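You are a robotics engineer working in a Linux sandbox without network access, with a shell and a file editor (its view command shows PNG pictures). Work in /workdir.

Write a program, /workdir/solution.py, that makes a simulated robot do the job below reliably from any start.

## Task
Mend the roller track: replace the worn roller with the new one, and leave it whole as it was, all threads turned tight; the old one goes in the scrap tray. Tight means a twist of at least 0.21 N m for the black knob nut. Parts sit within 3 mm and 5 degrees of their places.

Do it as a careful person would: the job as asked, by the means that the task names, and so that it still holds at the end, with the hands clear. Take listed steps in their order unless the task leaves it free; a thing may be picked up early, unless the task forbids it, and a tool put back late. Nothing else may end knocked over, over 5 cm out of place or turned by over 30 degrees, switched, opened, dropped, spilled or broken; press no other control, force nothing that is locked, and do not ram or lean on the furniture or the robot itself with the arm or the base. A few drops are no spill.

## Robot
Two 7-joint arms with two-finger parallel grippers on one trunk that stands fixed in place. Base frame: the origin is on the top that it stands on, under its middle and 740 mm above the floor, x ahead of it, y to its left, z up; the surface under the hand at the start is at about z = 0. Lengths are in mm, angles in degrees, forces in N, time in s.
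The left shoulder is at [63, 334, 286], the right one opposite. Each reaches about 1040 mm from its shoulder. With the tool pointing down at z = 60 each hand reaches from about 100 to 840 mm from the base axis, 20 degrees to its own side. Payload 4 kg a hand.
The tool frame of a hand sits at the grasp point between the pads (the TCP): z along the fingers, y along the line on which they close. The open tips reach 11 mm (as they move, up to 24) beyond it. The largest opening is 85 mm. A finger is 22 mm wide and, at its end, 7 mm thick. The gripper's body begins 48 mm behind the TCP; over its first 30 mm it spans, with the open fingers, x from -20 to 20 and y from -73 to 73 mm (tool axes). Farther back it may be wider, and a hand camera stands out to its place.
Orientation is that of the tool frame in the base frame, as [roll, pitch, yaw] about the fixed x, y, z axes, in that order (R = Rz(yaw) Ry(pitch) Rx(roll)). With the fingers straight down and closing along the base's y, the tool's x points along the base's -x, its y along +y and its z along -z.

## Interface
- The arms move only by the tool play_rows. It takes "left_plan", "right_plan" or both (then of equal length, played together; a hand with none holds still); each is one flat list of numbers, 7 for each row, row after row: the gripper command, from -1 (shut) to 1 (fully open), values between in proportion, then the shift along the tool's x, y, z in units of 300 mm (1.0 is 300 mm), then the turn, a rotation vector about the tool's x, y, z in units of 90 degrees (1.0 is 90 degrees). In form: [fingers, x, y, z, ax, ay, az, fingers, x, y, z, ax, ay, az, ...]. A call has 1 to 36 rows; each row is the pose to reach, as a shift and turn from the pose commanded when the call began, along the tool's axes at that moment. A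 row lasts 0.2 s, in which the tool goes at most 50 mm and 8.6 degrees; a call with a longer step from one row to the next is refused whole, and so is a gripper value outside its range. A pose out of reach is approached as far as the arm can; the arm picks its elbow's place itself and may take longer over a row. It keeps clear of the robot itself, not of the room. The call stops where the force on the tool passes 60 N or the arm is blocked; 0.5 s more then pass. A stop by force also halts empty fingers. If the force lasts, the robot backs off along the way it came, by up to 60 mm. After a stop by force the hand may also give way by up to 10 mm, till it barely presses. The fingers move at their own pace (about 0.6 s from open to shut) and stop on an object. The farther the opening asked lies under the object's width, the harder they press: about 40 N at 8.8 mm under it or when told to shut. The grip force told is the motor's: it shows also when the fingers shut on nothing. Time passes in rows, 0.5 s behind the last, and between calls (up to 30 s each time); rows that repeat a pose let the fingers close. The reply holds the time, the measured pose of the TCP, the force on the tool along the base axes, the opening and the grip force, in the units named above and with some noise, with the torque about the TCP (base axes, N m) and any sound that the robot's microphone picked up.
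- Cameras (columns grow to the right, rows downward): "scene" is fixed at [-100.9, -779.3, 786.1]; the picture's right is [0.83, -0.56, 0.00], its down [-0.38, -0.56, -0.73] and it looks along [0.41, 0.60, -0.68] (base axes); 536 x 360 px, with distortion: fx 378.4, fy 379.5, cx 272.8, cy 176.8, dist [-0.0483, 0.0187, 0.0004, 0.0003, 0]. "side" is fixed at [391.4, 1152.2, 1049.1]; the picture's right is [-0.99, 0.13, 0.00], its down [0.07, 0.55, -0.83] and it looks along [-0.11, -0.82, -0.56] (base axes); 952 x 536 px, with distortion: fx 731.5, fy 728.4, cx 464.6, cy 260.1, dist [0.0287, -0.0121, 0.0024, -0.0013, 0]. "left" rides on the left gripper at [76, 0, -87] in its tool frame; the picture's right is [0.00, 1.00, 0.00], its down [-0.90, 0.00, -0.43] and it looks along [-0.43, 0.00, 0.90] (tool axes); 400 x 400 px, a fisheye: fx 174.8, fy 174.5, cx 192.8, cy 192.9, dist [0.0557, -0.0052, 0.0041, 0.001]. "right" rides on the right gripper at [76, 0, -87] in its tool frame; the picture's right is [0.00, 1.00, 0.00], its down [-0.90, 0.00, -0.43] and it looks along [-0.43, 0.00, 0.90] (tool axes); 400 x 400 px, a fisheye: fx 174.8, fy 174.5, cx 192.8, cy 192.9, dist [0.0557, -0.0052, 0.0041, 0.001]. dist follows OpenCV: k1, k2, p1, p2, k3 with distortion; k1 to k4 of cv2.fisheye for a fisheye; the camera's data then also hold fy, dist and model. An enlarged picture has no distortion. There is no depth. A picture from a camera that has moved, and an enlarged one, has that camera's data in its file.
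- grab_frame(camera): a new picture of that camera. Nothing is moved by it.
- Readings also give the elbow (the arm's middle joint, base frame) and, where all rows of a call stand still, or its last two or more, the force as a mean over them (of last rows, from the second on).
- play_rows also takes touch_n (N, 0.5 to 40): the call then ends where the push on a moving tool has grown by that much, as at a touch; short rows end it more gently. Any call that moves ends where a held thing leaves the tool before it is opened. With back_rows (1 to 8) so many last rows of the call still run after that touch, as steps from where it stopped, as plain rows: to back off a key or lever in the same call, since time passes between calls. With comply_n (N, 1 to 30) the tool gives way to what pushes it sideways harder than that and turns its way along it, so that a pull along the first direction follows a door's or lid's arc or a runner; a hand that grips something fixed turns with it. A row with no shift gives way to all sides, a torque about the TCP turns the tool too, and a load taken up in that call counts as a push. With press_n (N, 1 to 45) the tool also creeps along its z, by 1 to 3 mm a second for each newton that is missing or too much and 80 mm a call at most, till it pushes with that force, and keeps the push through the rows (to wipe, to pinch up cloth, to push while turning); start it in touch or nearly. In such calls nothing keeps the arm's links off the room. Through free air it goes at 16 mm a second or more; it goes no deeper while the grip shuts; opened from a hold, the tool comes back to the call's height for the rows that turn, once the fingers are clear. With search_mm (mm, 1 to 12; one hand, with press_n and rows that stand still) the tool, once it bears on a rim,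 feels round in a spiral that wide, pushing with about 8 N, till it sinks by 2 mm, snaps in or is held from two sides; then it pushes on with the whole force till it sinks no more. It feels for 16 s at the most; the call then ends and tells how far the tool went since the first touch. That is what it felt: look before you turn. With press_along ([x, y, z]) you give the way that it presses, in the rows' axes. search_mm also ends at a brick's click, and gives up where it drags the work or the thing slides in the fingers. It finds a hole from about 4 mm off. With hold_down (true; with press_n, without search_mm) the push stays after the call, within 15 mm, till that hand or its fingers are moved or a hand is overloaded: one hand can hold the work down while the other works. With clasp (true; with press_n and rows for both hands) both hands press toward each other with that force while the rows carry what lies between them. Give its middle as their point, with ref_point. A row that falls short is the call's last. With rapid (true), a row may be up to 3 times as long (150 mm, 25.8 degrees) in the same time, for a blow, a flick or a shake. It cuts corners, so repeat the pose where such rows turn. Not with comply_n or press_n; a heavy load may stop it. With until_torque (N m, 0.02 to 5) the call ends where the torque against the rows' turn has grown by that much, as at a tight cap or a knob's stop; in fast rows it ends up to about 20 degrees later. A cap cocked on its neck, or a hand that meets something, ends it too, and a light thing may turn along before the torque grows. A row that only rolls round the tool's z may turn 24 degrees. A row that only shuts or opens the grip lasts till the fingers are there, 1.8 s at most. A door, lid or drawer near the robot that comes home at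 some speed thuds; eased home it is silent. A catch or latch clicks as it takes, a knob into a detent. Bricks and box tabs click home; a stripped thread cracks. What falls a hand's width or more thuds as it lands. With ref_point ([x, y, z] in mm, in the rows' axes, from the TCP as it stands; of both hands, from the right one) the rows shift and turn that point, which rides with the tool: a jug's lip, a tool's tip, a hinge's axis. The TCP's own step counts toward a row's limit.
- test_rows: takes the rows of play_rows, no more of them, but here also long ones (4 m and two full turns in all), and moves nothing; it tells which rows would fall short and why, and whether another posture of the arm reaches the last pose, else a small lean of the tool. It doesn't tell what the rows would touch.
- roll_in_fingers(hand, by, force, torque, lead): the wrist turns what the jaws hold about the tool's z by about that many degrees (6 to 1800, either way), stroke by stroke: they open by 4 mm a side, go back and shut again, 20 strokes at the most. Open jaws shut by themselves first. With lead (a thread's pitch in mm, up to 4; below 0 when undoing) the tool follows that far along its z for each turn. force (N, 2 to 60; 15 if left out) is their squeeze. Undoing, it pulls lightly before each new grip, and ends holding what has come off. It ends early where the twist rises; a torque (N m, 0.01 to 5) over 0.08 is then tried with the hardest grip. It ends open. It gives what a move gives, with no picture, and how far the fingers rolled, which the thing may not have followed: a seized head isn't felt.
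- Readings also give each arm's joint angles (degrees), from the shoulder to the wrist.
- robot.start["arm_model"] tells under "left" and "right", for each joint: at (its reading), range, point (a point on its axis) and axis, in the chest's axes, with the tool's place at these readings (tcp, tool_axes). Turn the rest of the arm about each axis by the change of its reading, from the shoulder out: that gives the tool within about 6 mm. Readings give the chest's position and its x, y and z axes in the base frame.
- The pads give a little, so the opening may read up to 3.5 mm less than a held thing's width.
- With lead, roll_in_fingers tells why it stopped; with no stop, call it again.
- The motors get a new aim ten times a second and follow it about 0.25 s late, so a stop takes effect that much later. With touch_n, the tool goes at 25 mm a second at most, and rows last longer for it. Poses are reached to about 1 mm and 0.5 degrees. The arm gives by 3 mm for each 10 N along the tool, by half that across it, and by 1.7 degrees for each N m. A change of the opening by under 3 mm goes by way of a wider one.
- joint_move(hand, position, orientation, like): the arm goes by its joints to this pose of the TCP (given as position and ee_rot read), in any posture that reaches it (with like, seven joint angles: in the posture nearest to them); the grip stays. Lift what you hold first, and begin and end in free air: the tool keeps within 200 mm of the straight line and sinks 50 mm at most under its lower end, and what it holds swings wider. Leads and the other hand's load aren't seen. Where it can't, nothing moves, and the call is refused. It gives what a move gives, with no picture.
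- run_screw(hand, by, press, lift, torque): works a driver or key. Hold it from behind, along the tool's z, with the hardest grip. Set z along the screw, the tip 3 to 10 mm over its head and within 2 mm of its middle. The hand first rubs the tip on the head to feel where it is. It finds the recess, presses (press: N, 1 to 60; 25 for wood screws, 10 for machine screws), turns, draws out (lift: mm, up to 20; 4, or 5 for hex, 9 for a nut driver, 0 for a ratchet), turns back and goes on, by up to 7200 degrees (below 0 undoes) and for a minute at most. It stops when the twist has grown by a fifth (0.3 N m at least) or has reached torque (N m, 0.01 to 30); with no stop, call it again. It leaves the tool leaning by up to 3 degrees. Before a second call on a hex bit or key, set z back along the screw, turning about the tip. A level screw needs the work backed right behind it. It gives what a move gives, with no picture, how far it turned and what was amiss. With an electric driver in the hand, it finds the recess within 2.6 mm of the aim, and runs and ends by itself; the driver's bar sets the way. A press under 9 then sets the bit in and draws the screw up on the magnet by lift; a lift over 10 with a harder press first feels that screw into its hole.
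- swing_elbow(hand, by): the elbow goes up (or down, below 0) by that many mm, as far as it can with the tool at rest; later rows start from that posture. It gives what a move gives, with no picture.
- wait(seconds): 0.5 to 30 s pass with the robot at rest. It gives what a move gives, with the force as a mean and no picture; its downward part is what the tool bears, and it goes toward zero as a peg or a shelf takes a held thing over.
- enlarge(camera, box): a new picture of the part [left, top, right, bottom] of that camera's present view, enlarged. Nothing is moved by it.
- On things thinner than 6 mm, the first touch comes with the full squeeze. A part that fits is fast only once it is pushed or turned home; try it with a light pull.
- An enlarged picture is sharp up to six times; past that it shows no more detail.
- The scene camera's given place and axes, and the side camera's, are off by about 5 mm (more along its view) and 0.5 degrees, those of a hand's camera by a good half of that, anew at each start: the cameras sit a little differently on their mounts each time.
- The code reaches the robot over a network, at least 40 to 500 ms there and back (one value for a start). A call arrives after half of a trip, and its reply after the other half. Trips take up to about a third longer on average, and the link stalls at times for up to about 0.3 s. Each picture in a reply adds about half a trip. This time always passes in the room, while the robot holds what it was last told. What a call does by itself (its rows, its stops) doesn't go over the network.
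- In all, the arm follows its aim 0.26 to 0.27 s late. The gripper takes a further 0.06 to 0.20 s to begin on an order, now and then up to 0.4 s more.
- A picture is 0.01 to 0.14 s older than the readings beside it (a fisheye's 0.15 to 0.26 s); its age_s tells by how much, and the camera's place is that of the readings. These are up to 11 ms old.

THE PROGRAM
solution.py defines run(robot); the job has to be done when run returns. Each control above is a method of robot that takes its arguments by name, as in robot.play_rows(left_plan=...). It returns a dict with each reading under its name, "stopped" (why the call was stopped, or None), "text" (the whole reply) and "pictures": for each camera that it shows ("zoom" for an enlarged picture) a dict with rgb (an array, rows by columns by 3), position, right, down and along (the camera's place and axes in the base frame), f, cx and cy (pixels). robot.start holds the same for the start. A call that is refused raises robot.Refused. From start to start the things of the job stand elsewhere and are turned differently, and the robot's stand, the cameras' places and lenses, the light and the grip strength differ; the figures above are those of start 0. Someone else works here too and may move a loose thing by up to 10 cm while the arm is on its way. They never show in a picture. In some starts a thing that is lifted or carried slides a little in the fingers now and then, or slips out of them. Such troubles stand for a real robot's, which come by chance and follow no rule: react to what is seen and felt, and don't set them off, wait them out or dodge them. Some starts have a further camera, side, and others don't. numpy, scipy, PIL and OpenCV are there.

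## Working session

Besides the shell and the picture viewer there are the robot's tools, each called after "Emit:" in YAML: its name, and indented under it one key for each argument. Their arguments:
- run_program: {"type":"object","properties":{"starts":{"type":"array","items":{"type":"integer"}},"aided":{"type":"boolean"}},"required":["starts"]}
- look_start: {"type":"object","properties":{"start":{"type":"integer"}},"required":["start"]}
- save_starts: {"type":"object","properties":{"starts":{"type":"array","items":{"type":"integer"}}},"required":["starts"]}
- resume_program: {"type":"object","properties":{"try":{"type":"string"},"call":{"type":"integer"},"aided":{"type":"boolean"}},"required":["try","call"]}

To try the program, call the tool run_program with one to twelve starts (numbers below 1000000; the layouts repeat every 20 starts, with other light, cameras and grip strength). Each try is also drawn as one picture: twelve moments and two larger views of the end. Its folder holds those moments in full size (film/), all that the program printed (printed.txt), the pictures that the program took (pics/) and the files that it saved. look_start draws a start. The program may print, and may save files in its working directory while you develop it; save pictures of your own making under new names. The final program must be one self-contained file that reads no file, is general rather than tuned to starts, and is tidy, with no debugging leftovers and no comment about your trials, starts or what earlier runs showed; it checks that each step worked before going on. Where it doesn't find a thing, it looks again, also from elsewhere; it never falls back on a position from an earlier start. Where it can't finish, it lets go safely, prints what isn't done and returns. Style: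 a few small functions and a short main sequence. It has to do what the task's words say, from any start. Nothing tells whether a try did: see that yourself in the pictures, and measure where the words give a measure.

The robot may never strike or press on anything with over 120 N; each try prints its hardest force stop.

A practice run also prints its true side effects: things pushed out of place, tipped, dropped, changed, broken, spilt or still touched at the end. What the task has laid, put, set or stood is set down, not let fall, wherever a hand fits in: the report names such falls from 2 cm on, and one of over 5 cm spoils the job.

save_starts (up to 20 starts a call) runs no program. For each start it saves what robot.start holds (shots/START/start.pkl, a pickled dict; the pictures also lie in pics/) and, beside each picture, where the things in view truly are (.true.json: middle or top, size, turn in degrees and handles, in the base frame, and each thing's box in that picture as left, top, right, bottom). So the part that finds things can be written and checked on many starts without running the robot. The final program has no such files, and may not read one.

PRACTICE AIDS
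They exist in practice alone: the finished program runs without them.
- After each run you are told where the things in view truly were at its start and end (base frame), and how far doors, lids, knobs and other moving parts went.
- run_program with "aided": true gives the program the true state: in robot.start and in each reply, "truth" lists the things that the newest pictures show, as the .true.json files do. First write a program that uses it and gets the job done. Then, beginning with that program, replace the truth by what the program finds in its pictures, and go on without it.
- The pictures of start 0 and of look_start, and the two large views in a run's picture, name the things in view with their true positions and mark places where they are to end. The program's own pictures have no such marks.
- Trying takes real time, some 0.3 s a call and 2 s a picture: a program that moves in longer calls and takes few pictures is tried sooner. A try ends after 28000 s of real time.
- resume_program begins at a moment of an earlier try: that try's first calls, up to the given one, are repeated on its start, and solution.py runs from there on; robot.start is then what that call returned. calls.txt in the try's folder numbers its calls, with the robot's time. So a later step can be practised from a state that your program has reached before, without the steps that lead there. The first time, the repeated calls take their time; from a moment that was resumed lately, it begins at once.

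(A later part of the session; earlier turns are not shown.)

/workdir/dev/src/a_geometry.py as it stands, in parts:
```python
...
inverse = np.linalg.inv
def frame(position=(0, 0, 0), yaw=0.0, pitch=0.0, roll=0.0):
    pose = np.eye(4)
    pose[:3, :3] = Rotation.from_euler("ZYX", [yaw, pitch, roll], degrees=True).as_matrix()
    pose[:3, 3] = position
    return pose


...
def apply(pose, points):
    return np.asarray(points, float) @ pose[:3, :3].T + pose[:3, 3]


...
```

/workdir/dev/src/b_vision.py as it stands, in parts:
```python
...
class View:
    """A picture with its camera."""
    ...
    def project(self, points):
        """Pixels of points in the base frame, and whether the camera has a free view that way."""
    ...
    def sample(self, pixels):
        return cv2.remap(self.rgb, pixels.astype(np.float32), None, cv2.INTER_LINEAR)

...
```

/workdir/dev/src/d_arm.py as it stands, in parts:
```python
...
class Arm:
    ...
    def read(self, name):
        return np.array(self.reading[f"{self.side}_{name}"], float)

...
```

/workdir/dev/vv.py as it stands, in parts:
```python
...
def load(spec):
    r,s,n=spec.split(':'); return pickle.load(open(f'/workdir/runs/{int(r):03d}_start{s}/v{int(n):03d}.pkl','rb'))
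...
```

```bash
cd /workdir/dev; cat cr.py; cat vv.py; cat pl.py | head -60; for s in 400 402 406 413; do echo == $s; t=$(grep '## DROP.*knob' ../runs/030_start$s/log.txt | tail -1 | awk '{print $1}'); awk -v t=$t '$1>=t && $1<t+230' ../runs/030_start$s/log.txt | grep -v ' twist \|take_posture.*True\|until_torque' | cut -c1-210 | head -30; done
```

```text
# cr.py out ncols name half run:start:n ...  -> crops round the true thing
import sys,numpy as np,cv2
from vv import *
out,nc,name,half=sys.argv[1],int(sys.argv[2]),sys.argv[3],int(sys.argv[4]); ims=[]
for spec in sys.argv[5:]:
    d=load(spec); v=View(d['pic'],d['corr'],d['gap'])
    for t in d['truth'] or []:
        if name in t['name'] and 'centre' in t and (t['centre'][2]<30 or t['tilt']>5):
            p,seen=v.project(np.array(t['centre'],float))
            if not seen: continue
            im=cv2.getRectSubPix(d['pic']['rgb'][...,::-1].copy(),(2*half,2*half),tuple(map(float,p)))
            im=cv2.resize(im,(300,300),interpolation=cv2.INTER_CUBIC)
            cv2.putText(im,spec,(3,15),0,0.5,(0,255,255),1); cv2.putText(im,'%s t%s'%(np.int32(t['centre']).tolist(),t['tilt']),(3,290),0,0.5,(0,255,255),1); ims.append(im)
while len(ims)%nc: ims.append(ims[0]*0)
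cv2.imwrite(out,np.vstack([np.hstack(ims[i:i+nc]) for i in range(0,len(ims),nc)]))
# vv.py out ncols run:start:n ...   -> montage of pickled views with truth overlay
import sys,pickle,numpy as np,cv2
sys.path.insert(0,'/workdir/dev')
ns={}
for f in ('a_geometry','b_vision'): exec(open(f'/workdir/dev/src/{f}.py').read(),ns)
globals().update(ns)
def load(spec):
    r,s,n=spec.split(':'); return pickle.load(open(f'/workdir/runs/{int(r):03d}_start{s}/v{int(n):03d}.pkl','rb'))
if __name__=='__main__':
    out,nc=sys.argv[1],int(sys.argv[2]); ims=[]
    for spec in sys.argv[3:]:
        d=load(spec); im=cv2.resize(d['pic']['rgb'][...,::-1].copy(),None,fx=1.5,fy=1.5,interpolation=cv2.INTER_CUBIC)
        cv2.putText(im,spec,(5,20),0,0.6,(0,255,255),1); ims.append(im)
    while len(ims)%nc: ims.append(ims[0]*0)
    cv2.imwrite(out,np.vstack([np.hstack(ims[i:i+nc]) for i in range(0,len(ims),nc)]))
# pl.py run start views part-spec : offline planning with a stub robot
import sys,time,pickle,importlib.util,numpy as np
spec=importlib.util.spec_from_file_location('sol','/workdir/solution.py'); S=importlib.util.module_from_spec(spec); sys.modules['sol']=S; spec.loader.exec_module(S)
from vv import load
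class Stub:
    class Refused(Exception): pass
    start={'right_position':[300,-300,320],'right_ee_rot':[180,0,0]}
def bench(r,s,ns):
    ds=[load(f'{r}:{s}:{n}') for n in ns]; d0=load(f'{r}:{s}:1')
    c=np.mean([t['centre'] for t in d0['truth'] if t['name']=='guide rail' and 'centre' in t],0)
    b=S.Bench(S.Arm(Stub(),'right'),S.frame(c,-90)); b.room=S.Room([S.View(d['pic'],d['corr'],d['gap']) for d in ds],b.track)
    b.approach=lambda *a:True
    return b
def show(b,p,place=None):
    t=time.time()
    try:
        src,hold,tg=b.choose(p,place); print(p.name,'pick',b.arm.coordinates(src@hold),'place',b.arm.coordinates(tg@hold),'%.1fs'%(time.time()-t))
    except S.Unfinished as e: print(e)
if __name__=='__main__':
    b=bench(19,4,(39,40,41)); home=b.track@S.frame((0,68,0))
    p=S.Part('far rail',S.RAIL,home,S.frame((349,-362.5,8),-85.1)); show(b,p,home); show(b,p)
    for s,ns in ((14,(14,15,16)),(3,(14,15,16)),(13,(14,15,16)),(4,(14,15,16)),(0,(14,15,16)),(16,(14,15,16))):
        b=bench(19,s,ns)
        for y in (-68,68):
            home=b.track@S.frame((0,y,0)); show(b,S.Part(f'{s} rail {y}',S.RAIL,home,home))
== 400
 240.1    f 4 ['touch_n'] [ 221.7 -209.1  119.4  106.2   10.     0.1] lag [0.1 0.9 0.7] F [0.3, -0.7, -0.2] Tz 0.02 gap 26.1 38.0 J [ 24  13 -30 140  24  38  33]  
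 240.1   choose near knob pick [ 221.8 -208.2  120.1  106.3   10.    -0. ] place [364.   18.3  27.6  90.1  10.   -0. ] target [364.   16.    7.5  90.1   0.    0. ]
 240.1 ## DROP near knob row 1 at [ 238.2 -185.3  100.   104.5    0.    -0. ]
 244.2 ## LANDED [([261.0, -208.0, 41.0], -159.0, 27), ([358.0, -210.0, 70.0], -90.0, 0)]
 244.2 !! Trouble: dropped.
 244.2 > recover  
 246.5 > survey  {'wide': False}
 259.2   fit v013 black knob nut guess [ 239.4 -185.8   99.5  104.5    0.     0. ] -> [ 238.1 -185.2   99.5  104.5    0.     0. ] sup 0.11 ('TRUE', [261.0, -208.0, 41.0], -159.0, 27) 
 259.2   locate black knob nut 16 fits -> None None
 259.2 > survey  {'wide': True}
 310.7   fit v020 black knob nut guess [ 239.4 -185.8   99.5  104.5    0.     0. ] -> [ 241.1 -187.3   99.5  104.5    0.     0. ] sup 0.07 ('TRUE', [261.0, -208.0, 41.0], -159.0, 27) 
 310.7   locate black knob nut 16 fits -> [ 245.7 -116.4   57.   104.5    0.     0. ] ('TRUE', [261.0, -208.0, 41.0], -159.0, 27)
 310.7 > take_off near knob 
 328.7   choose near knob pick [ 245.7 -116.4   75.5  104.5    0.    -0. ] place [208.   16.   26.   90.1   0.   -0. ] target [208.   16.    7.5  90.1   0.    0. ]
 331.5   fit v021 black knob nut guess [ 245.7 -116.4   57.   104.5    0.     0. ] -> [ 244.4 -103.7   57.   104.5    0.     0. ] sup 0.28 ('TRUE', [261.0, -208.0, 41.0], -159.0, 27) 
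 331.5   locate black knob nut 16 fits -> [ 255.  -185.8   57.   104.5    0.     0. ] ('TRUE', [261.0, -208.0, 41.0], -159.0, 27)
 331.5 !! Trouble: the near knob is no longer where it was.
 331.5 > recover  
 336.1 > survey  {'wide': True}
 379.7   fit v028 black knob nut guess [ 245.7 -116.4   57.   104.5    0.     0. ] -> [ 245.8 -117.4   57.   104.5    0.     0. ] sup 0.26 ('TRUE', [261.0, -208.0, 41.0], -159.0, 27) 
 379.7   locate black knob nut 16 fits -> None None
 379.7 > survey  {'wide': True}
 434.7   fit v035 black knob nut guess [ 245.7 -116.4   57.   104.5    0.     0. ] -> [ 246.4 -116.5   57.   104.5    0.     0. ] sup 0.27 ('TRUE', [261.0, -208.0, 41.0], -159.0, 27) 
 434.7   locate black knob nut 16 fits -> [ 251.9 -159.5   75.5  104.5    0.     0. ] ('TRUE', [261.0, -208.0, 41.0], -159.0, 27)
 434.7 > take_off near knob 
 452.7   choose near knob pick [ 251.9 -159.5   94.    74.5    0.    -0. ] place [208.   16.   26.   90.1   0.   -0. ] target [208.   16.    7.5  90.1   0.    0. ]
 455.6   fit v036 black knob nut guess [ 251.9 -159.5   75.5  104.5    0.     0. ] -> [ 250.  -166.8   75.5  104.5    0.     0. ] sup 0.25 ('TRUE', [261.0, -208.0, 41.0], -159.0, 27) 
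 455.6   locate black knob nut 16 fits -> [ 253.  -221.3   75.5  104.5    0.     0. ] ('TRUE', [261.0, -208.0, 41.0], -159.0, 27)
 455.6 !! Trouble: the near knob is no longer where it was.
 455.6 > recover  
== 402
 298.5    f 5 ['touch_n'] [357.8 -10.2 118.1 186.9   0.1   0.1] lag [0.2 0.1 0.4] F [0.2, 0.0, -0.3] Tz 0.03 gap 25.9 38.1 J [  8  51 -68 103  52  65  93]  
 298.5   choose far knob pick [358.  -10.1 118.5 187.    0.   -0. ] place [ 64.  148.   26.  179.7   0.   -0. ] target [ 64.  148.    7.5 179.7   0.    0. ]
 298.5 ## DROP far knob row 4 at [ 260.    42.6  100.  -175.4    0.    -0. ]
 302.8 ## LANDED [([258.0, 42.0, 41.0], -22.0, 28), ([136.0, 113.0, 8.0], -39.0, 0)]
 302.8 !! Trouble: dropped.
 302.8 > recover  
 305.2 > survey  {'wide': False}
 318.9   fit v016 black knob nut guess [ 259.7   42.7  100.9 -175.3    0.     0. ] -> [ 256.    39.6  100.9 -175.3    0.     0. ] sup 0.19 ('TRUE', [258.0, 42.0, 41.0], -22.0, 28) 
 318.9   locate black knob nut 16 fits -> [ 268.2    7.6   75.5 -175.3    0.     0. ] ('TRUE', [258.0, 42.0, 41.0], -22.0, 28)
 318.9 > take_off far knob 
 328.7   choose far knob pick [268.2   7.6  94.   94.7   0.   -0. ] place [172.  220.   26.   89.7   0.   -0. ] target [172.  220.    7.5  89.7   0.    0. ]
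 331.6   fit v017 black knob nut guess [ 268.2    7.6   75.5 -175.3    0.     0. ] -> [ 268.7    9.2   75.5 -175.3    0.     0. ] sup 0.17 ('TRUE', [258.0, 42.0, 41.0], -22.0, 28) 
 331.6   locate black knob nut 16 fits -> [ 288.7  157.7    7.5 -175.3    0.     0. ] ('TRUE', [258.0, 42.0, 41.0], -22.0, 28)
 331.6 !! Trouble: the far knob is no longer where it was.
 331.6 > recover  
 336.1 > survey  {'wide': True}
 377.9   fit v024 black knob nut guess [ 268.2    7.6   75.5 -175.3    0.     0. ] -> [ 249.5    3.8   75.5 -175.3    0.     0. ] sup 0.15 ('TRUE', [258.0, 42.0, 41.0], -22.0, 28) 
 377.9   locate black knob nut 16 fits -> None None
 377.9 > survey  {'wide': True}
 432.7   fit v031 black knob nut guess [ 268.2    7.6   75.5 -175.3    0.     0. ] -> [ 249.1    3.3   75.5 -175.3    0.     0. ] sup 0.15 ('TRUE', [258.0, 42.0, 41.0], -22.0, 28) 
 432.7   locate black knob nut 16 fits -> [ 248.8   41.8   75.5 -175.3    0.     0. ] ('TRUE', [258.0, 42.0, 41.0], -22.0, 28)
 432.7 > take_off far knob 
 454.9   choose far knob pick [248.8  41.8  94.   34.7   0.   -0. ] place [ 76.  136.   26.   -0.3   0.   -0. ] target [ 76.  136.    7.5  -0.3   0.    0. ]
 457.8   fit v032 black knob nut guess [ 248.8   41.8   75.5 -175.3    0.     0. ] -> [ 247.    52.    75.5 -175.3    0.     0. ] sup 0.21 ('TRUE', [258.0, 42.0, 41.0], -22.0, 28) 
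 457.8   locate black knob nut 16 fits -> [ 304.7  268.5    7.5 -175.3    0.     0. ] ('TRUE', [136.0, 113.0, 8.0], -39.0, 0)
 457.8 !! Trouble: the far knob is no longer where it was.
 457.8 > recover  
 463.3 > survey  {'wide': True}
 505.1   fit v039 black knob nut guess [ 248.8   41.8   75.5 -175.3    0.     0. ] -> [ 249.1   39.9   75.5 -175.3    0.     0. ] sup 0.25 ('TRUE', [258.0, 42.0, 41.0], -22.0, 28) 
 505.1   locate black knob nut 16 fits -> None None
== 406
 906.0    f 19 ['touch_n'] [ 62.9 148.6 118.1  60.   -0.1   0.1] lag [ 0.  -0.5  0.4] F [0.9, -0.5, 0.2] Tz 0.0 gap 28.1 41.1 J [ 99  35  15  96 -11  50 -20]  
 906.0 ## DROP far knob row 8 at [259.9  42.7 100.   60.2   0.   -0. ]
 911.1 ## LANDED [([278.0, 38.0, 42.0], -80.0, 25), ([137.0, 112.0, 8.0], -36.0, 0)]
 911.1 !! Trouble: dropped.
 911.1 > recover  
 914.3 > survey  {'wide': False}
 927.1   fit v082 black knob nut guess [260.9  42.8  99.9  60.1   0.    0. ] -> [257.   38.1  99.9  60.1   0.    0. ] sup 0.22 ('TRUE', [278.0, 38.0, 42.0], -80.0, 25) 
 927.1   locate black knob nut 16 fits -> None None
 927.1 > survey  {'wide': True}
 979.6   fit v089 black knob nut guess [260.9  42.8  99.9  60.1   0.    0. ] -> [254.   43.1  99.9  60.1   0.    0. ] sup 0.12 ('TRUE', [278.0, 38.0, 42.0], -80.0, 25) 
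 979.6   locate black knob nut 16 fits -> [276.4  40.4  36.9  60.1   0.    0. ] ('TRUE', [278.0, 38.0, 42.0], -80.0, 25)
 979.6 > screw_on far knob 
 997.6   choose far knob pick [276.4  40.4  55.4  30.1   0.   -0. ] place [358.4  -9.9  94.   30.2   0.   -0. ] target [358.4  -9.9  75.5  30.2   0.    0. ]
1000.9   fit v090 black knob nut guess [276.4  40.4  36.9  60.1   0.    0. ] -> [275.4  40.1  36.9  60.1   0.    0. ] sup 0.61 ('TRUE', [278.0, 38.0, 42.0], -80.0, 25) 
1000.9   locate black knob nut 16 fits -> [275.4  40.1  36.9  60.1   0.    0. ] ('TRUE', [278.0, 38.0, 42.0], -80.0, 25)
1009.4    f 13 ['touch_n'] [275.1  39.1  72.5  29.9   0.    0.1] lag [  0.3   1.  -17.1] F [0.1, -0.9, 2.0] Tz -0.01 gap 38.1 0.1 J [ 64  34   6 109  -6  37 -24] stopped in row 12 (right hand): the force on the
1009.4 !! Trouble: the far knob is not in the fingers.
1009.4 > recover  
1012.0 > survey  {'wide': True}
1057.2   fit v097 black knob nut guess [275.4  40.1  36.9  60.1   0.    0. ] -> [277.7  40.2  36.9  60.1   0.    0. ] sup 0.76 ('TRUE', [279.0, 38.0, 41.0], -65.0, 27) 
1057.2   locate black knob nut 1 fits -> [277.7  40.2  36.9  60.1   0.    0. ] ('TRUE', [279.0, 38.0, 41.0], -65.0, 27)
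1057.2 > screw_on far knob 
1069.7   choose far knob pick [277.7  40.2  55.4 -59.9   0.   -0. ] place [358.4  -9.9  94.  -59.8   0.   -0. ] target [358.4  -9.9  75.5 -59.8   0.    0. ]
1073.2   fit v098 black knob nut guess [277.7  40.2  36.9  60.1   0.    0. ] -> [278.3  41.9  36.9  60.1   0.    0. ] sup 0.33 ('TRUE', [279.0, 38.0, 41.0], -65.0, 27) 
1073.2   locate black knob nut 16 fits -> [278.3  41.9  36.9  60.1   0.    0. ] ('TRUE', [279.0, 38.0, 41.0], -65.0, 27)
1081.1    f 13 ['touch_n'] [278.4  42.5  72.4 -59.8   0.2   0.1] lag [ -0.1  -0.6 -17. ] F [0.5, 0.7, -0.5] Tz -0.02 gap 38.1 0.4 J [  64   35    7  108   -7   38 -112] stopped in row 11 (right hand): the force
1081.1 !! Trouble: the far knob is not in the fingers.
1081.1 > recover  
1083.7 > survey  {'wide': True}
1133.2   fit v105 black knob nut guess [278.3  41.9  36.9  60.1   0.    0. ] -> [277.7  39.9  36.9  60.1   0.    0. ] sup 0.72 ('TRUE', [279.0, 38.0, 41.0], -65.0, 28) 
== 413
 834.0    f 19 ['touch_n'] [ 305.5 -140.8  119.3   14.6    0.    -0.2] lag [ 0.5  0.5 -0.8] F [0.4, 0.6, -0.3] Tz 0.0 gap 27.4 47.6 J [ 39  18   1 127   0  35 -22]  
 834.0 ## DROP far knob row 8 at [ 307.5 -356.5  100.     2.8    0.    -0. ]
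 838.7 ## LANDED [([281.0, -358.0, 43.0], 52.0, 23), ([268.0, -175.0, 8.0], -68.0, 0)]
 838.7 !! Trouble: dropped.
 838.7 > recover  
 840.9 > survey  {'wide': False}
 853.0   fit v069 black knob nut guess [ 306.9 -357.   100.2    3.     0.     0. ] -> [ 305.8 -358.2  100.2    3.     0.     0. ] sup 0.08 ('TRUE', [281.0, -358.0, 43.0], 52.0, 23) 
 853.0   locate black knob nut 16 fits -> None None
 853.0 > survey  {'wide': True}
 904.5   fit v076 black knob nut guess [ 306.9 -357.   100.2    3.     0.     0. ] -> [ 309.7 -365.   100.2    3.     0.     0. ] sup 0.07 ('TRUE', [281.0, -358.0, 43.0], 52.0, 23) 
 904.5   locate black knob nut 16 fits -> None None
 904.5 !! Trouble: the far knob was not found.
 904.5 > recover  
 921.6 > survey  {'wide': True}
 959.6   fit v083 black knob nut guess [ 306.9 -357.   100.2    3.     0.     0. ] -> [ 307.  -358.3  100.2    3.     0.     0. ] sup 0.08 ('TRUE', [281.0, -358.0, 43.0], 52.0, 23) 
 959.6   locate black knob nut 16 fits -> None None
 959.6 > survey  {'wide': True}
1015.2   fit v090 black knob nut guess [ 306.9 -357.   100.2    3.     0.     0. ] -> [ 308.9 -352.8  100.2    3.     0.     0. ] sup 0.07 ('TRUE', [281.0, -358.0, 43.0], 52.0, 23) 
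1015.2   locate black knob nut 16 fits -> None None
1015.2 !! Trouble: the far knob was not found.
1015.2 > recover  
1031.5 > survey  {'wide': True}
```

```bash
cd /workdir/dev; python3 cr.py m.png 6 knob 40 30:400:{11,12,13,17,18,19,21} 30:402:{14,15,16,17,32} 30:406:{80,81,82,90,98} 30:413:{67,68,69,73,74,75} 30:419:{14,15,16}
```

```text
(no output)
```

View /workdir/dev/m.png

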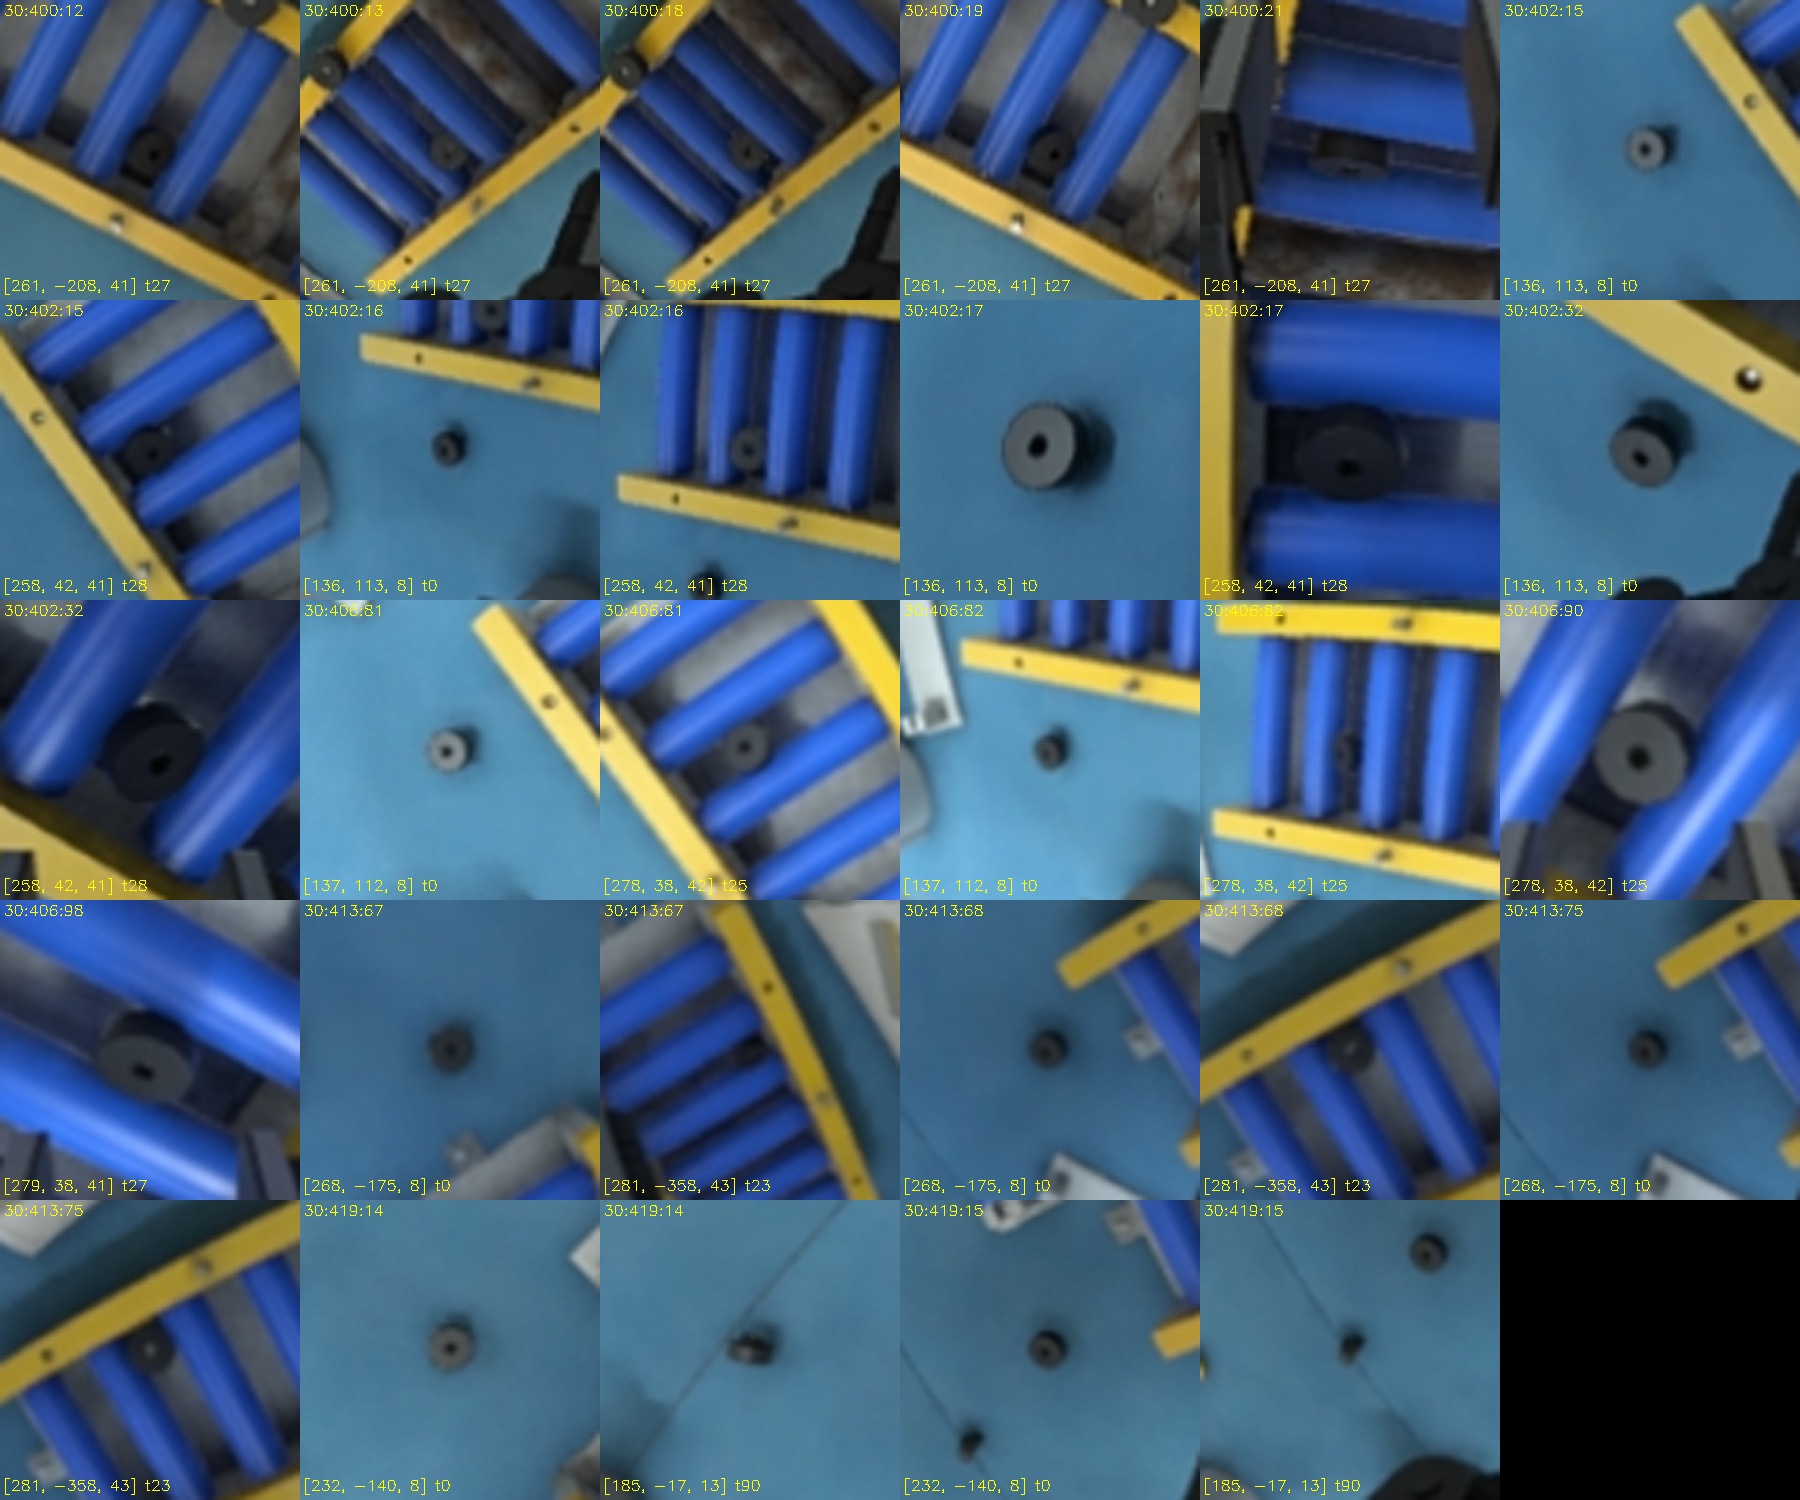

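```bash
cd /workdir/dev; cat > df.py <<'EOF'
import sys,re,numpy as np,cv2,glob
from vv import *
def surveys(run,s):
    """(time, label, first view number) of each survey, from the log"""
    L=open(f'/workdir/runs/{run:03d}_start{s}/log.txt').read().split('\n'); return L
def views(run,s,ns):
    ds=[load(f'{run}:{s}:{n}') for n in ns]; return [View(d['pic'],d['corr'],d['gap']) for d in ds],ds
def track(run,s):
    d0=load(f'{run}:{s}:1'); return frame(np.mean([t['centre'] for t in d0['truth'] if t['name']=='guide rail' and 'centre' in t],0),-90)
def before(run,s,n):
    """for each of the views n..n+2, the last earlier view from the same place"""
    out=[]
    for k in range(n,n+3):
        p=np.array(load(f'{run}:{s}:{k}')['pic']['position'])
        out.append(next(j for j in range(n-1,0,-1) if np.linalg.norm(load(f'{run}:{s}:{j}')['pic']['position']-p)<5))
    return out
CASES=[(30,400,11,'knob'),(30,402,14,'knob'),(30,406,80,'knob'),(30,413,67,'knob')]
if __name__=='__main__':
    rows=[]
    for run,s,n,name in CASES:
        T=track(run,s); new,ds=views(run,s,range(n,n+3)); old,_=views(run,s,before(run,s,n))
        g=np.dstack(np.meshgrid(np.arange(-170.,171),np.arange(-90.,91))); P=apply(T,np.dstack([g,np.full(g.shape[:2],48-54.)]))
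        ims=[];tot=0;cnt=0
        for a,b in zip(new,old):
            pa,sa=a.project(P); pb,sb=b.project(P); A,B=a.sample(pa),b.sample(pb)
            d=np.abs(np.log(A+10)-np.log(B+10)).mean(2)*(sa&sb); tot=tot+d; cnt=cnt+(sa&sb)
            ims.append(np.uint8(np.clip(np.dstack([d]*3)*400,0,255)))
        m=np.uint8(np.clip(np.dstack([tot/np.maximum(cnt,1)]*3)*400,0,255)).copy()
        for t in ds[1]['truth']:
            if name in t['name'] and 'centre' in t:
                q=apply(inverse(T),np.array(t['centre'],float)); cv2.circle(m,(int(q[0]+170),int(q[1]+90)),20,(0,0,255),1)
        rows.append(np.hstack(ims+[m]))
    cv2.imwrite('m.png',np.vstack(rows))
EOF
python3 df.py; for s in 401 405 414 403; do echo == $s; t=$(grep '## DROP.*roller' ../runs/030_start$s/log.txt | tail -1 | awk '{print $1}'); awk -v t=$t '$1>=t && $1<t+200' ../runs/030_start$s/log.txt | grep -v ' twist \|take_posture.*True\|until_torque' | cut -c1-210 | head -24; done
```

```text
== 401
 543.0    f 13 ['touch_n'] [ 292.5 -334.6  117.4    0.6   11.9    0.2] lag [ 0.3 -0.  -0.1] F [-0.5, 0.1, -0.5] Tz 0.01 gap 27.8 42.3 J [  9  18  13 130  -5  44   8]  
 543.0 ## DROP worn roller row 0 at [ 290.  -334.7  100.     0.4   -0.    -0. ]
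 546.0 ## LANDED [([291.0, -335.0, 36.0], -90.0, 90)]
 546.0 !! Trouble: dropped.
 546.0 > recover  
 548.6 > survey  {'wide': False}
 562.9   fit v029 worn roller guess [ 289.5 -334.6   99.7    0.6    0.     0. ] -> [ 295.6 -333.2   99.7   -0.1    0.     0. ] sup 0.28 ('TRUE', [291.0, -335.0, 36.0], -90.0, 90) 
 562.9   locate worn roller 16 fits -> None None
 562.9 > survey  {'wide': True}
 613.7   fit v036 worn roller guess [ 289.5 -334.6   99.7    0.6    0.     0. ] -> [ 296.  -330.2   99.7    4.     0.     0. ] sup 0.13 ('TRUE', [291.0, -335.0, 36.0], -90.0, 90) 
 613.7   locate worn roller 16 fits -> [ 277.7 -259.6   56.    -0.1    0.     0. ] ('TRUE', [291.0, -335.0, 36.0], -90.0, 90)
 613.7 > scrap worn roller 
 613.7   fit v036 scrap tray guess [ 302.2 -560.    17.5    0.2    0.     0. ] -> [ 302.5 -560.7   17.5    0.2    0.     0. ] sup 0.58 None 
 613.7   locate scrap tray 3 fits -> [ 302.5 -560.7   17.5    0.2    0.     0. ] None
 642.8   choose worn roller pick [ 277.7 -259.6   71.5   -0.1    0.    -0. ] place [ 302.5 -560.7   33.     0.2    0.    -0. ] target [ 302.5 -560.7   17.5    0.2    0.     0. ]
 645.8   fit v037 worn roller guess [ 277.7 -259.6   56.    -0.1    0.     0. ] -> [ 290.2 -258.    56.     4.8    0.     0. ] sup 0.16 ('TRUE', [291.0, -335.0, 36.0], -90.0, 90) 
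 645.8   locate worn roller 16 fits -> [ 306.8 -179.5   56.     0.9    0.     0. ] ('TRUE', [291.0, -335.0, 36.0], -90.0, 90)
 645.8 !! Trouble: the worn roller is no longer where it was.
 645.8 > recover  
 653.8 > survey  {'wide': True}
 698.7   fit v044 worn roller guess [ 277.7 -259.6   56.    -0.1    0.     0. ] -> [ 278.1 -259.9   56.     0.7    0.     0. ] sup 0.40 ('TRUE', [291.0, -335.0, 36.0], -90.0, 90) 
 698.7   locate worn roller 16 fits -> None None
 698.7 > survey  {'wide': True}
== 405
 621.2    f 15 ['touch_n'] [316.5 -31.1 116.4  32.7   0.    0. ] lag [ 0.1 -0.1 -0.9] F [-0.3, 1.2, -0.8] Tz -0.01 gap 27.5 40.9 J [ 50  26   1 112   0  41 -16]  
 621.2 ## DROP new roller row 7 at [ 301.2 -237.2  100.    13.6    0.    -0. ]
 625.8 ## LANDED [([290.0, -234.0, 36.0], -90.0, 90), ([300.0, -261.0, 54.0], 86.0, 97)]
 625.8 !! Trouble: dropped.
 625.8 > recover  
 627.8 > survey  {'wide': False}
 638.2   fit v045 roller guess [ 301.  -237.1  101.2   13.5    0.     0. ] -> [ 292.2 -247.   101.2    0.8    0.     0. ] sup 0.27 ('TRUE', [300.0, -261.0, 54.0], 86.0, 97) 
 638.2   locate roller 11 fits -> None None
 638.2 > survey  {'wide': True}
 690.3   fit v052 roller guess [ 301.  -237.1  101.2   13.5    0.     0. ] -> [ 297.3 -226.7  101.2   35.4    0.     0. ] sup 0.10 ('TRUE', [300.0, -261.0, 54.0], 86.0, 97) 
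 690.3   locate roller 15 fits -> [ 248.2 -284.    56.    90.1    0.     0. ] ('TRUE', [290.0, -286.0, 36.0], -90.0, 90)
 690.3 > put_in new roller 
 713.9   choose new roller pick [ 248.2 -279.4   73.8   90.1   20.    -0. ] place [ 294.9 -384.4   53.8    0.2   20.    -0. ] target [ 290.3 -384.4   36.     0.2    0.     0. ]
 716.6   fit v053 roller guess [ 248.2 -284.    56.    90.1    0.     0. ] -> [ 246.1 -260.    56.    89.1    0.     0. ] sup 0.24 ('TRUE', [300.0, -261.0, 54.0], 86.0, 97) 
 716.6   locate roller 15 fits -> [ 284.8 -455.1   36.   151.6    0.     0. ] ('TRUE', [290.0, -435.0, 36.0], -90.0, 90)
 716.6 !! Trouble: the new roller is no longer where it was.
 716.6 > recover  
 724.8 > survey  {'wide': True}
 766.5   fit v060 roller guess [ 248.2 -284.    56.    90.1    0.     0. ] -> [ 248.3 -283.5   56.    90.1    0.     0. ] sup 0.42 ('TRUE', [290.0, -286.0, 36.0], -90.0, 90) 
 766.5   locate roller 13 fits -> None None
 766.5 > survey  {'wide': True}
== 414
 664.3    f 15 ['touch_n'] [339.9 -43.3 117.2  -7.   11.8  -0. ] lag [ 0.3 -0.6  0.1] F [0.6, -0.4, -1.4] Tz 0.04 gap 27.7 47.9 J [ 38  32  -2 104 -10  53 -40]  
 664.3 ## DROP new roller row 13 at [ 240.  -385.8  100.     0.2   -0.    -0. ]
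 669.6 ## LANDED [([239.0, -402.0, 47.0], -86.0, 81), ([240.0, -435.0, 36.0], -90.0, 90)]
 669.6 !! Trouble: dropped.
 669.6 > recover  
 671.6 > survey  {'wide': False}
 683.9   fit v051 roller guess [ 236.6 -383.1   99.2   -0.     0.     0. ] -> [ 231.2 -395.6   99.2   16.2    0.     0. ] sup 0.38 ('TRUE', [239.0, -402.0, 47.0], -86.0, 81) 
 683.9   locate roller 13 fits -> [ 235.8 -401.2   56.    16.1    0.     0. ] ('TRUE', [239.0, -402.0, 47.0], -86.0, 81)
 683.9 > put_in new roller 
 700.0   choose new roller pick [ 237.3 -406.3   70.6   16.1    0.    20. ] place [ 240.1 -391.1   50.6    0.2    0.    20. ] target [ 240.  -385.8   36.     0.2    0.    20. ]
 702.7   fit v052 roller guess [ 235.8 -401.2   56.    16.1    0.     0. ] -> [ 241.8 -402.9   56.    13.7    0.     0. ] sup 0.67 ('TRUE', [239.0, -402.0, 47.0], -86.0, 81) 
 702.7   locate roller 14 fits -> [ 233.1 -402.6   45.2   13.2    4.4    0. ] ('TRUE', [239.0, -402.0, 47.0], -86.0, 81)
 712.1    f 11 ['touch_n'] [ 235.5 -407.1   75.2   13.1    4.2   20.2] lag [ -0.1  -0.5 -15.5] F [-0.9, 1.1, 0.5] Tz -0.02 gap 37.8 0.2 J [-48  27 -12 136  -7  36  56] stopped in row 10 (right hand): the force 
 712.1 !! Trouble: the new roller is not in the fingers.
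 712.1 > recover  
 714.0 > survey  {'wide': True}
 759.5   fit v059 roller guess [ 233.1 -402.6   45.2   13.2    4.4    0. ] -> [ 236.6 -403.    44.9   15.8    4.4    0.2] sup 0.67 ('TRUE', [239.0, -401.0, 47.0], -86.0, 81) 
 759.5   locate roller 13 fits -> [ 236.6 -403.    44.9   15.8    4.4    0.2] ('TRUE', [239.0, -401.0, 47.0], -86.0, 81)
 759.5 > put_in new roller 
 784.9   choose new roller pick [ 239.2 -407.9   59.4 -164.2   -4.4  -20.2] place [ 240.1 -391.1   50.6 -179.8    0.   -20. ] target [ 240.  -385.8   36.  -179.8    0.   -20. ]
 787.5   fit v060 roller guess [ 236.6 -403.    44.9   15.8    4.4    0.2] -> [ 237.2 -401.4   44.9   13.     4.4    0. ] sup 0.80 ('TRUE', [239.0, -401.0, 47.0], -86.0, 81) 
 787.5   locate roller 1 fits -> [ 237.2 -401.4   44.9   13.     4.4    0. ] ('TRUE', [239.0, -401.0, 47.0], -86.0, 81)
 791.5    f 12 ['touch_n'] [ 239.3 -405.8   74.2 -166.9   -4.4  -20.1] lag [  0.2  -0.5 -14.8] F [-0.3, 0.1, 0.7] Tz -0.03 gap 37.8 0.1 J [ -24   27   18  136  -25   40 -104] stopped in row 11 (right hand): the
 791.5 !! Trouble: the new roller is not in the fingers.
== 403
 467.5    f 15 ['touch_n'] [128.4 191.7 116.1  28.7  -0.1   0. ] lag [ 0.3 -0.1 -0.6] F [0.2, -0.3, -1.5] Tz 0.01 gap 27.8 41.5 J [ 96  41  23  86 -18  56 -40]  
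 467.5 ## DROP new roller row 12 at [ 239.9 -135.3  100.    -0.2    0.    -0. ]
 472.9 ## LANDED [([241.0, -141.0, 44.0], 138.0, 96), ([240.0, -185.0, 36.0], -90.0, 90)]
 472.9 !! Trouble: dropped.
 472.9 > recover  
 474.9 > survey  {'wide': False}
 488.5   fit v042 roller guess [ 238.7 -136.5   99.5   -0.3    0.     0. ] -> [ 249.8 -121.8   99.5   -7.5    0.     0. ] sup 0.41 ('TRUE', [241.0, -141.0, 44.0], 138.0, 96) 
 488.5   locate roller 12 fits -> [ 240.2 -140.1   45.4   -5.6   -5.1    0.1] ('TRUE', [241.0, -141.0, 44.0], 138.0, 96)
 488.5 > put_in new roller 
 505.1   choose new roller pick [ 238.9 -139.9   60.8  174.4    5.1   -0.1] place [ 239.9 -135.3   51.5  179.8    0.    -0. ] target [ 239.9 -135.3   36.   179.8    0.     0. ]
 507.9   fit v043 roller guess [ 240.2 -140.1   45.4   -5.6   -5.1    0.1] -> [ 239.9 -140.7   45.4   -5.4   -5.1    0.1] sup 0.93 ('TRUE', [241.0, -141.0, 44.0], 138.0, 96) 
 507.9   locate roller 1 fits -> [ 239.9 -140.7   45.4   -5.4   -5.1    0.1] ('TRUE', [241.0, -141.0, 44.0], 138.0, 96)
 511.9    f 11 ['touch_n'] [ 238.5 -140.8   60.3  174.4    5.     0.2] lag [0.1 0.2 0.5] F [-1.4, -0.2, 0.0] Tz 0.0 gap 38.1 0.0 J [ 50  23  -2 142  23  13 101]  
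 512.9   fit v044 roller guess [ 239.9 -140.7   45.4  174.6    5.1   -0.1] -> [ 240.6 -140.9   43.8  174.7    5.9   -0. ] sup 0.50 ('TRUE', [241.0, -141.0, 44.0], 135.0, 96) 
 516.1    f 11 ['touch_n'] [ 238.8 -140.8  114.7  174.6    5.2    0. ] lag [-0.2  0.2  0.7] F [0.5, 0.2, -0.5] Tz -0.02 gap 27.6 41.6 J [ 42  13 -11 138  15  28 109]  
 517.7   fit v045 roller guess [ 240.  -135.    99.5  180.     0.     0. ] -> [ 239.6 -135.1   99.   180.     0.9   -0. ] sup 0.88 ('TRUE', [241.0, -135.0, 98.0], 99.0, 91) 
 524.1    f 23 ['touch_n'] [ 239.8 -135.4   53.2  180.1   -0.1   -0. ] lag [ 0.1  0.1 -6.7] F [-0.2, 0.0, -0.5] Tz 0.02 gap 27.6 41.4 J [ 39  26 -10 139  15  16 117] stopped in row 23 (right hand): the force on
 524.1   lower  True
 526.5   fit v046 roller guess [ 239.9 -135.3   36.    -0.2    0.     0. ] -> [ 240.4 -135.3   36.    -0.3    0.     0. ] sup 0.93 ('TRUE', [241.0, -135.0, 36.0], 90.0, 90) 
 526.5 > survey  {'wide': False}
 542.7   fit v049 guide rail guess [244.  316.    8.  -90.2   0.    0. ] -> [244.3 318.3   8.  -90.2   0.    0. ] sup 0.97 ('TRUE', [244.0, 318.0, 8.0], -90.0, 0) 
 542.7   locate guide rail 1 fits -> [244.3 318.3   8.  -90.2   0.    0. ] ('TRUE', [244.0, 318.0, 8.0], -90.0, 0)
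 542.7 > put_in far rail 
 545.5   choose far rail pick [244.3 318.3  27.5  89.8   0.   -0. ] place [308.2 -60.5  73.5  89.8   0.   -0. ] target [308.2 -60.5  54.  -90.2   0.    0. ]
```

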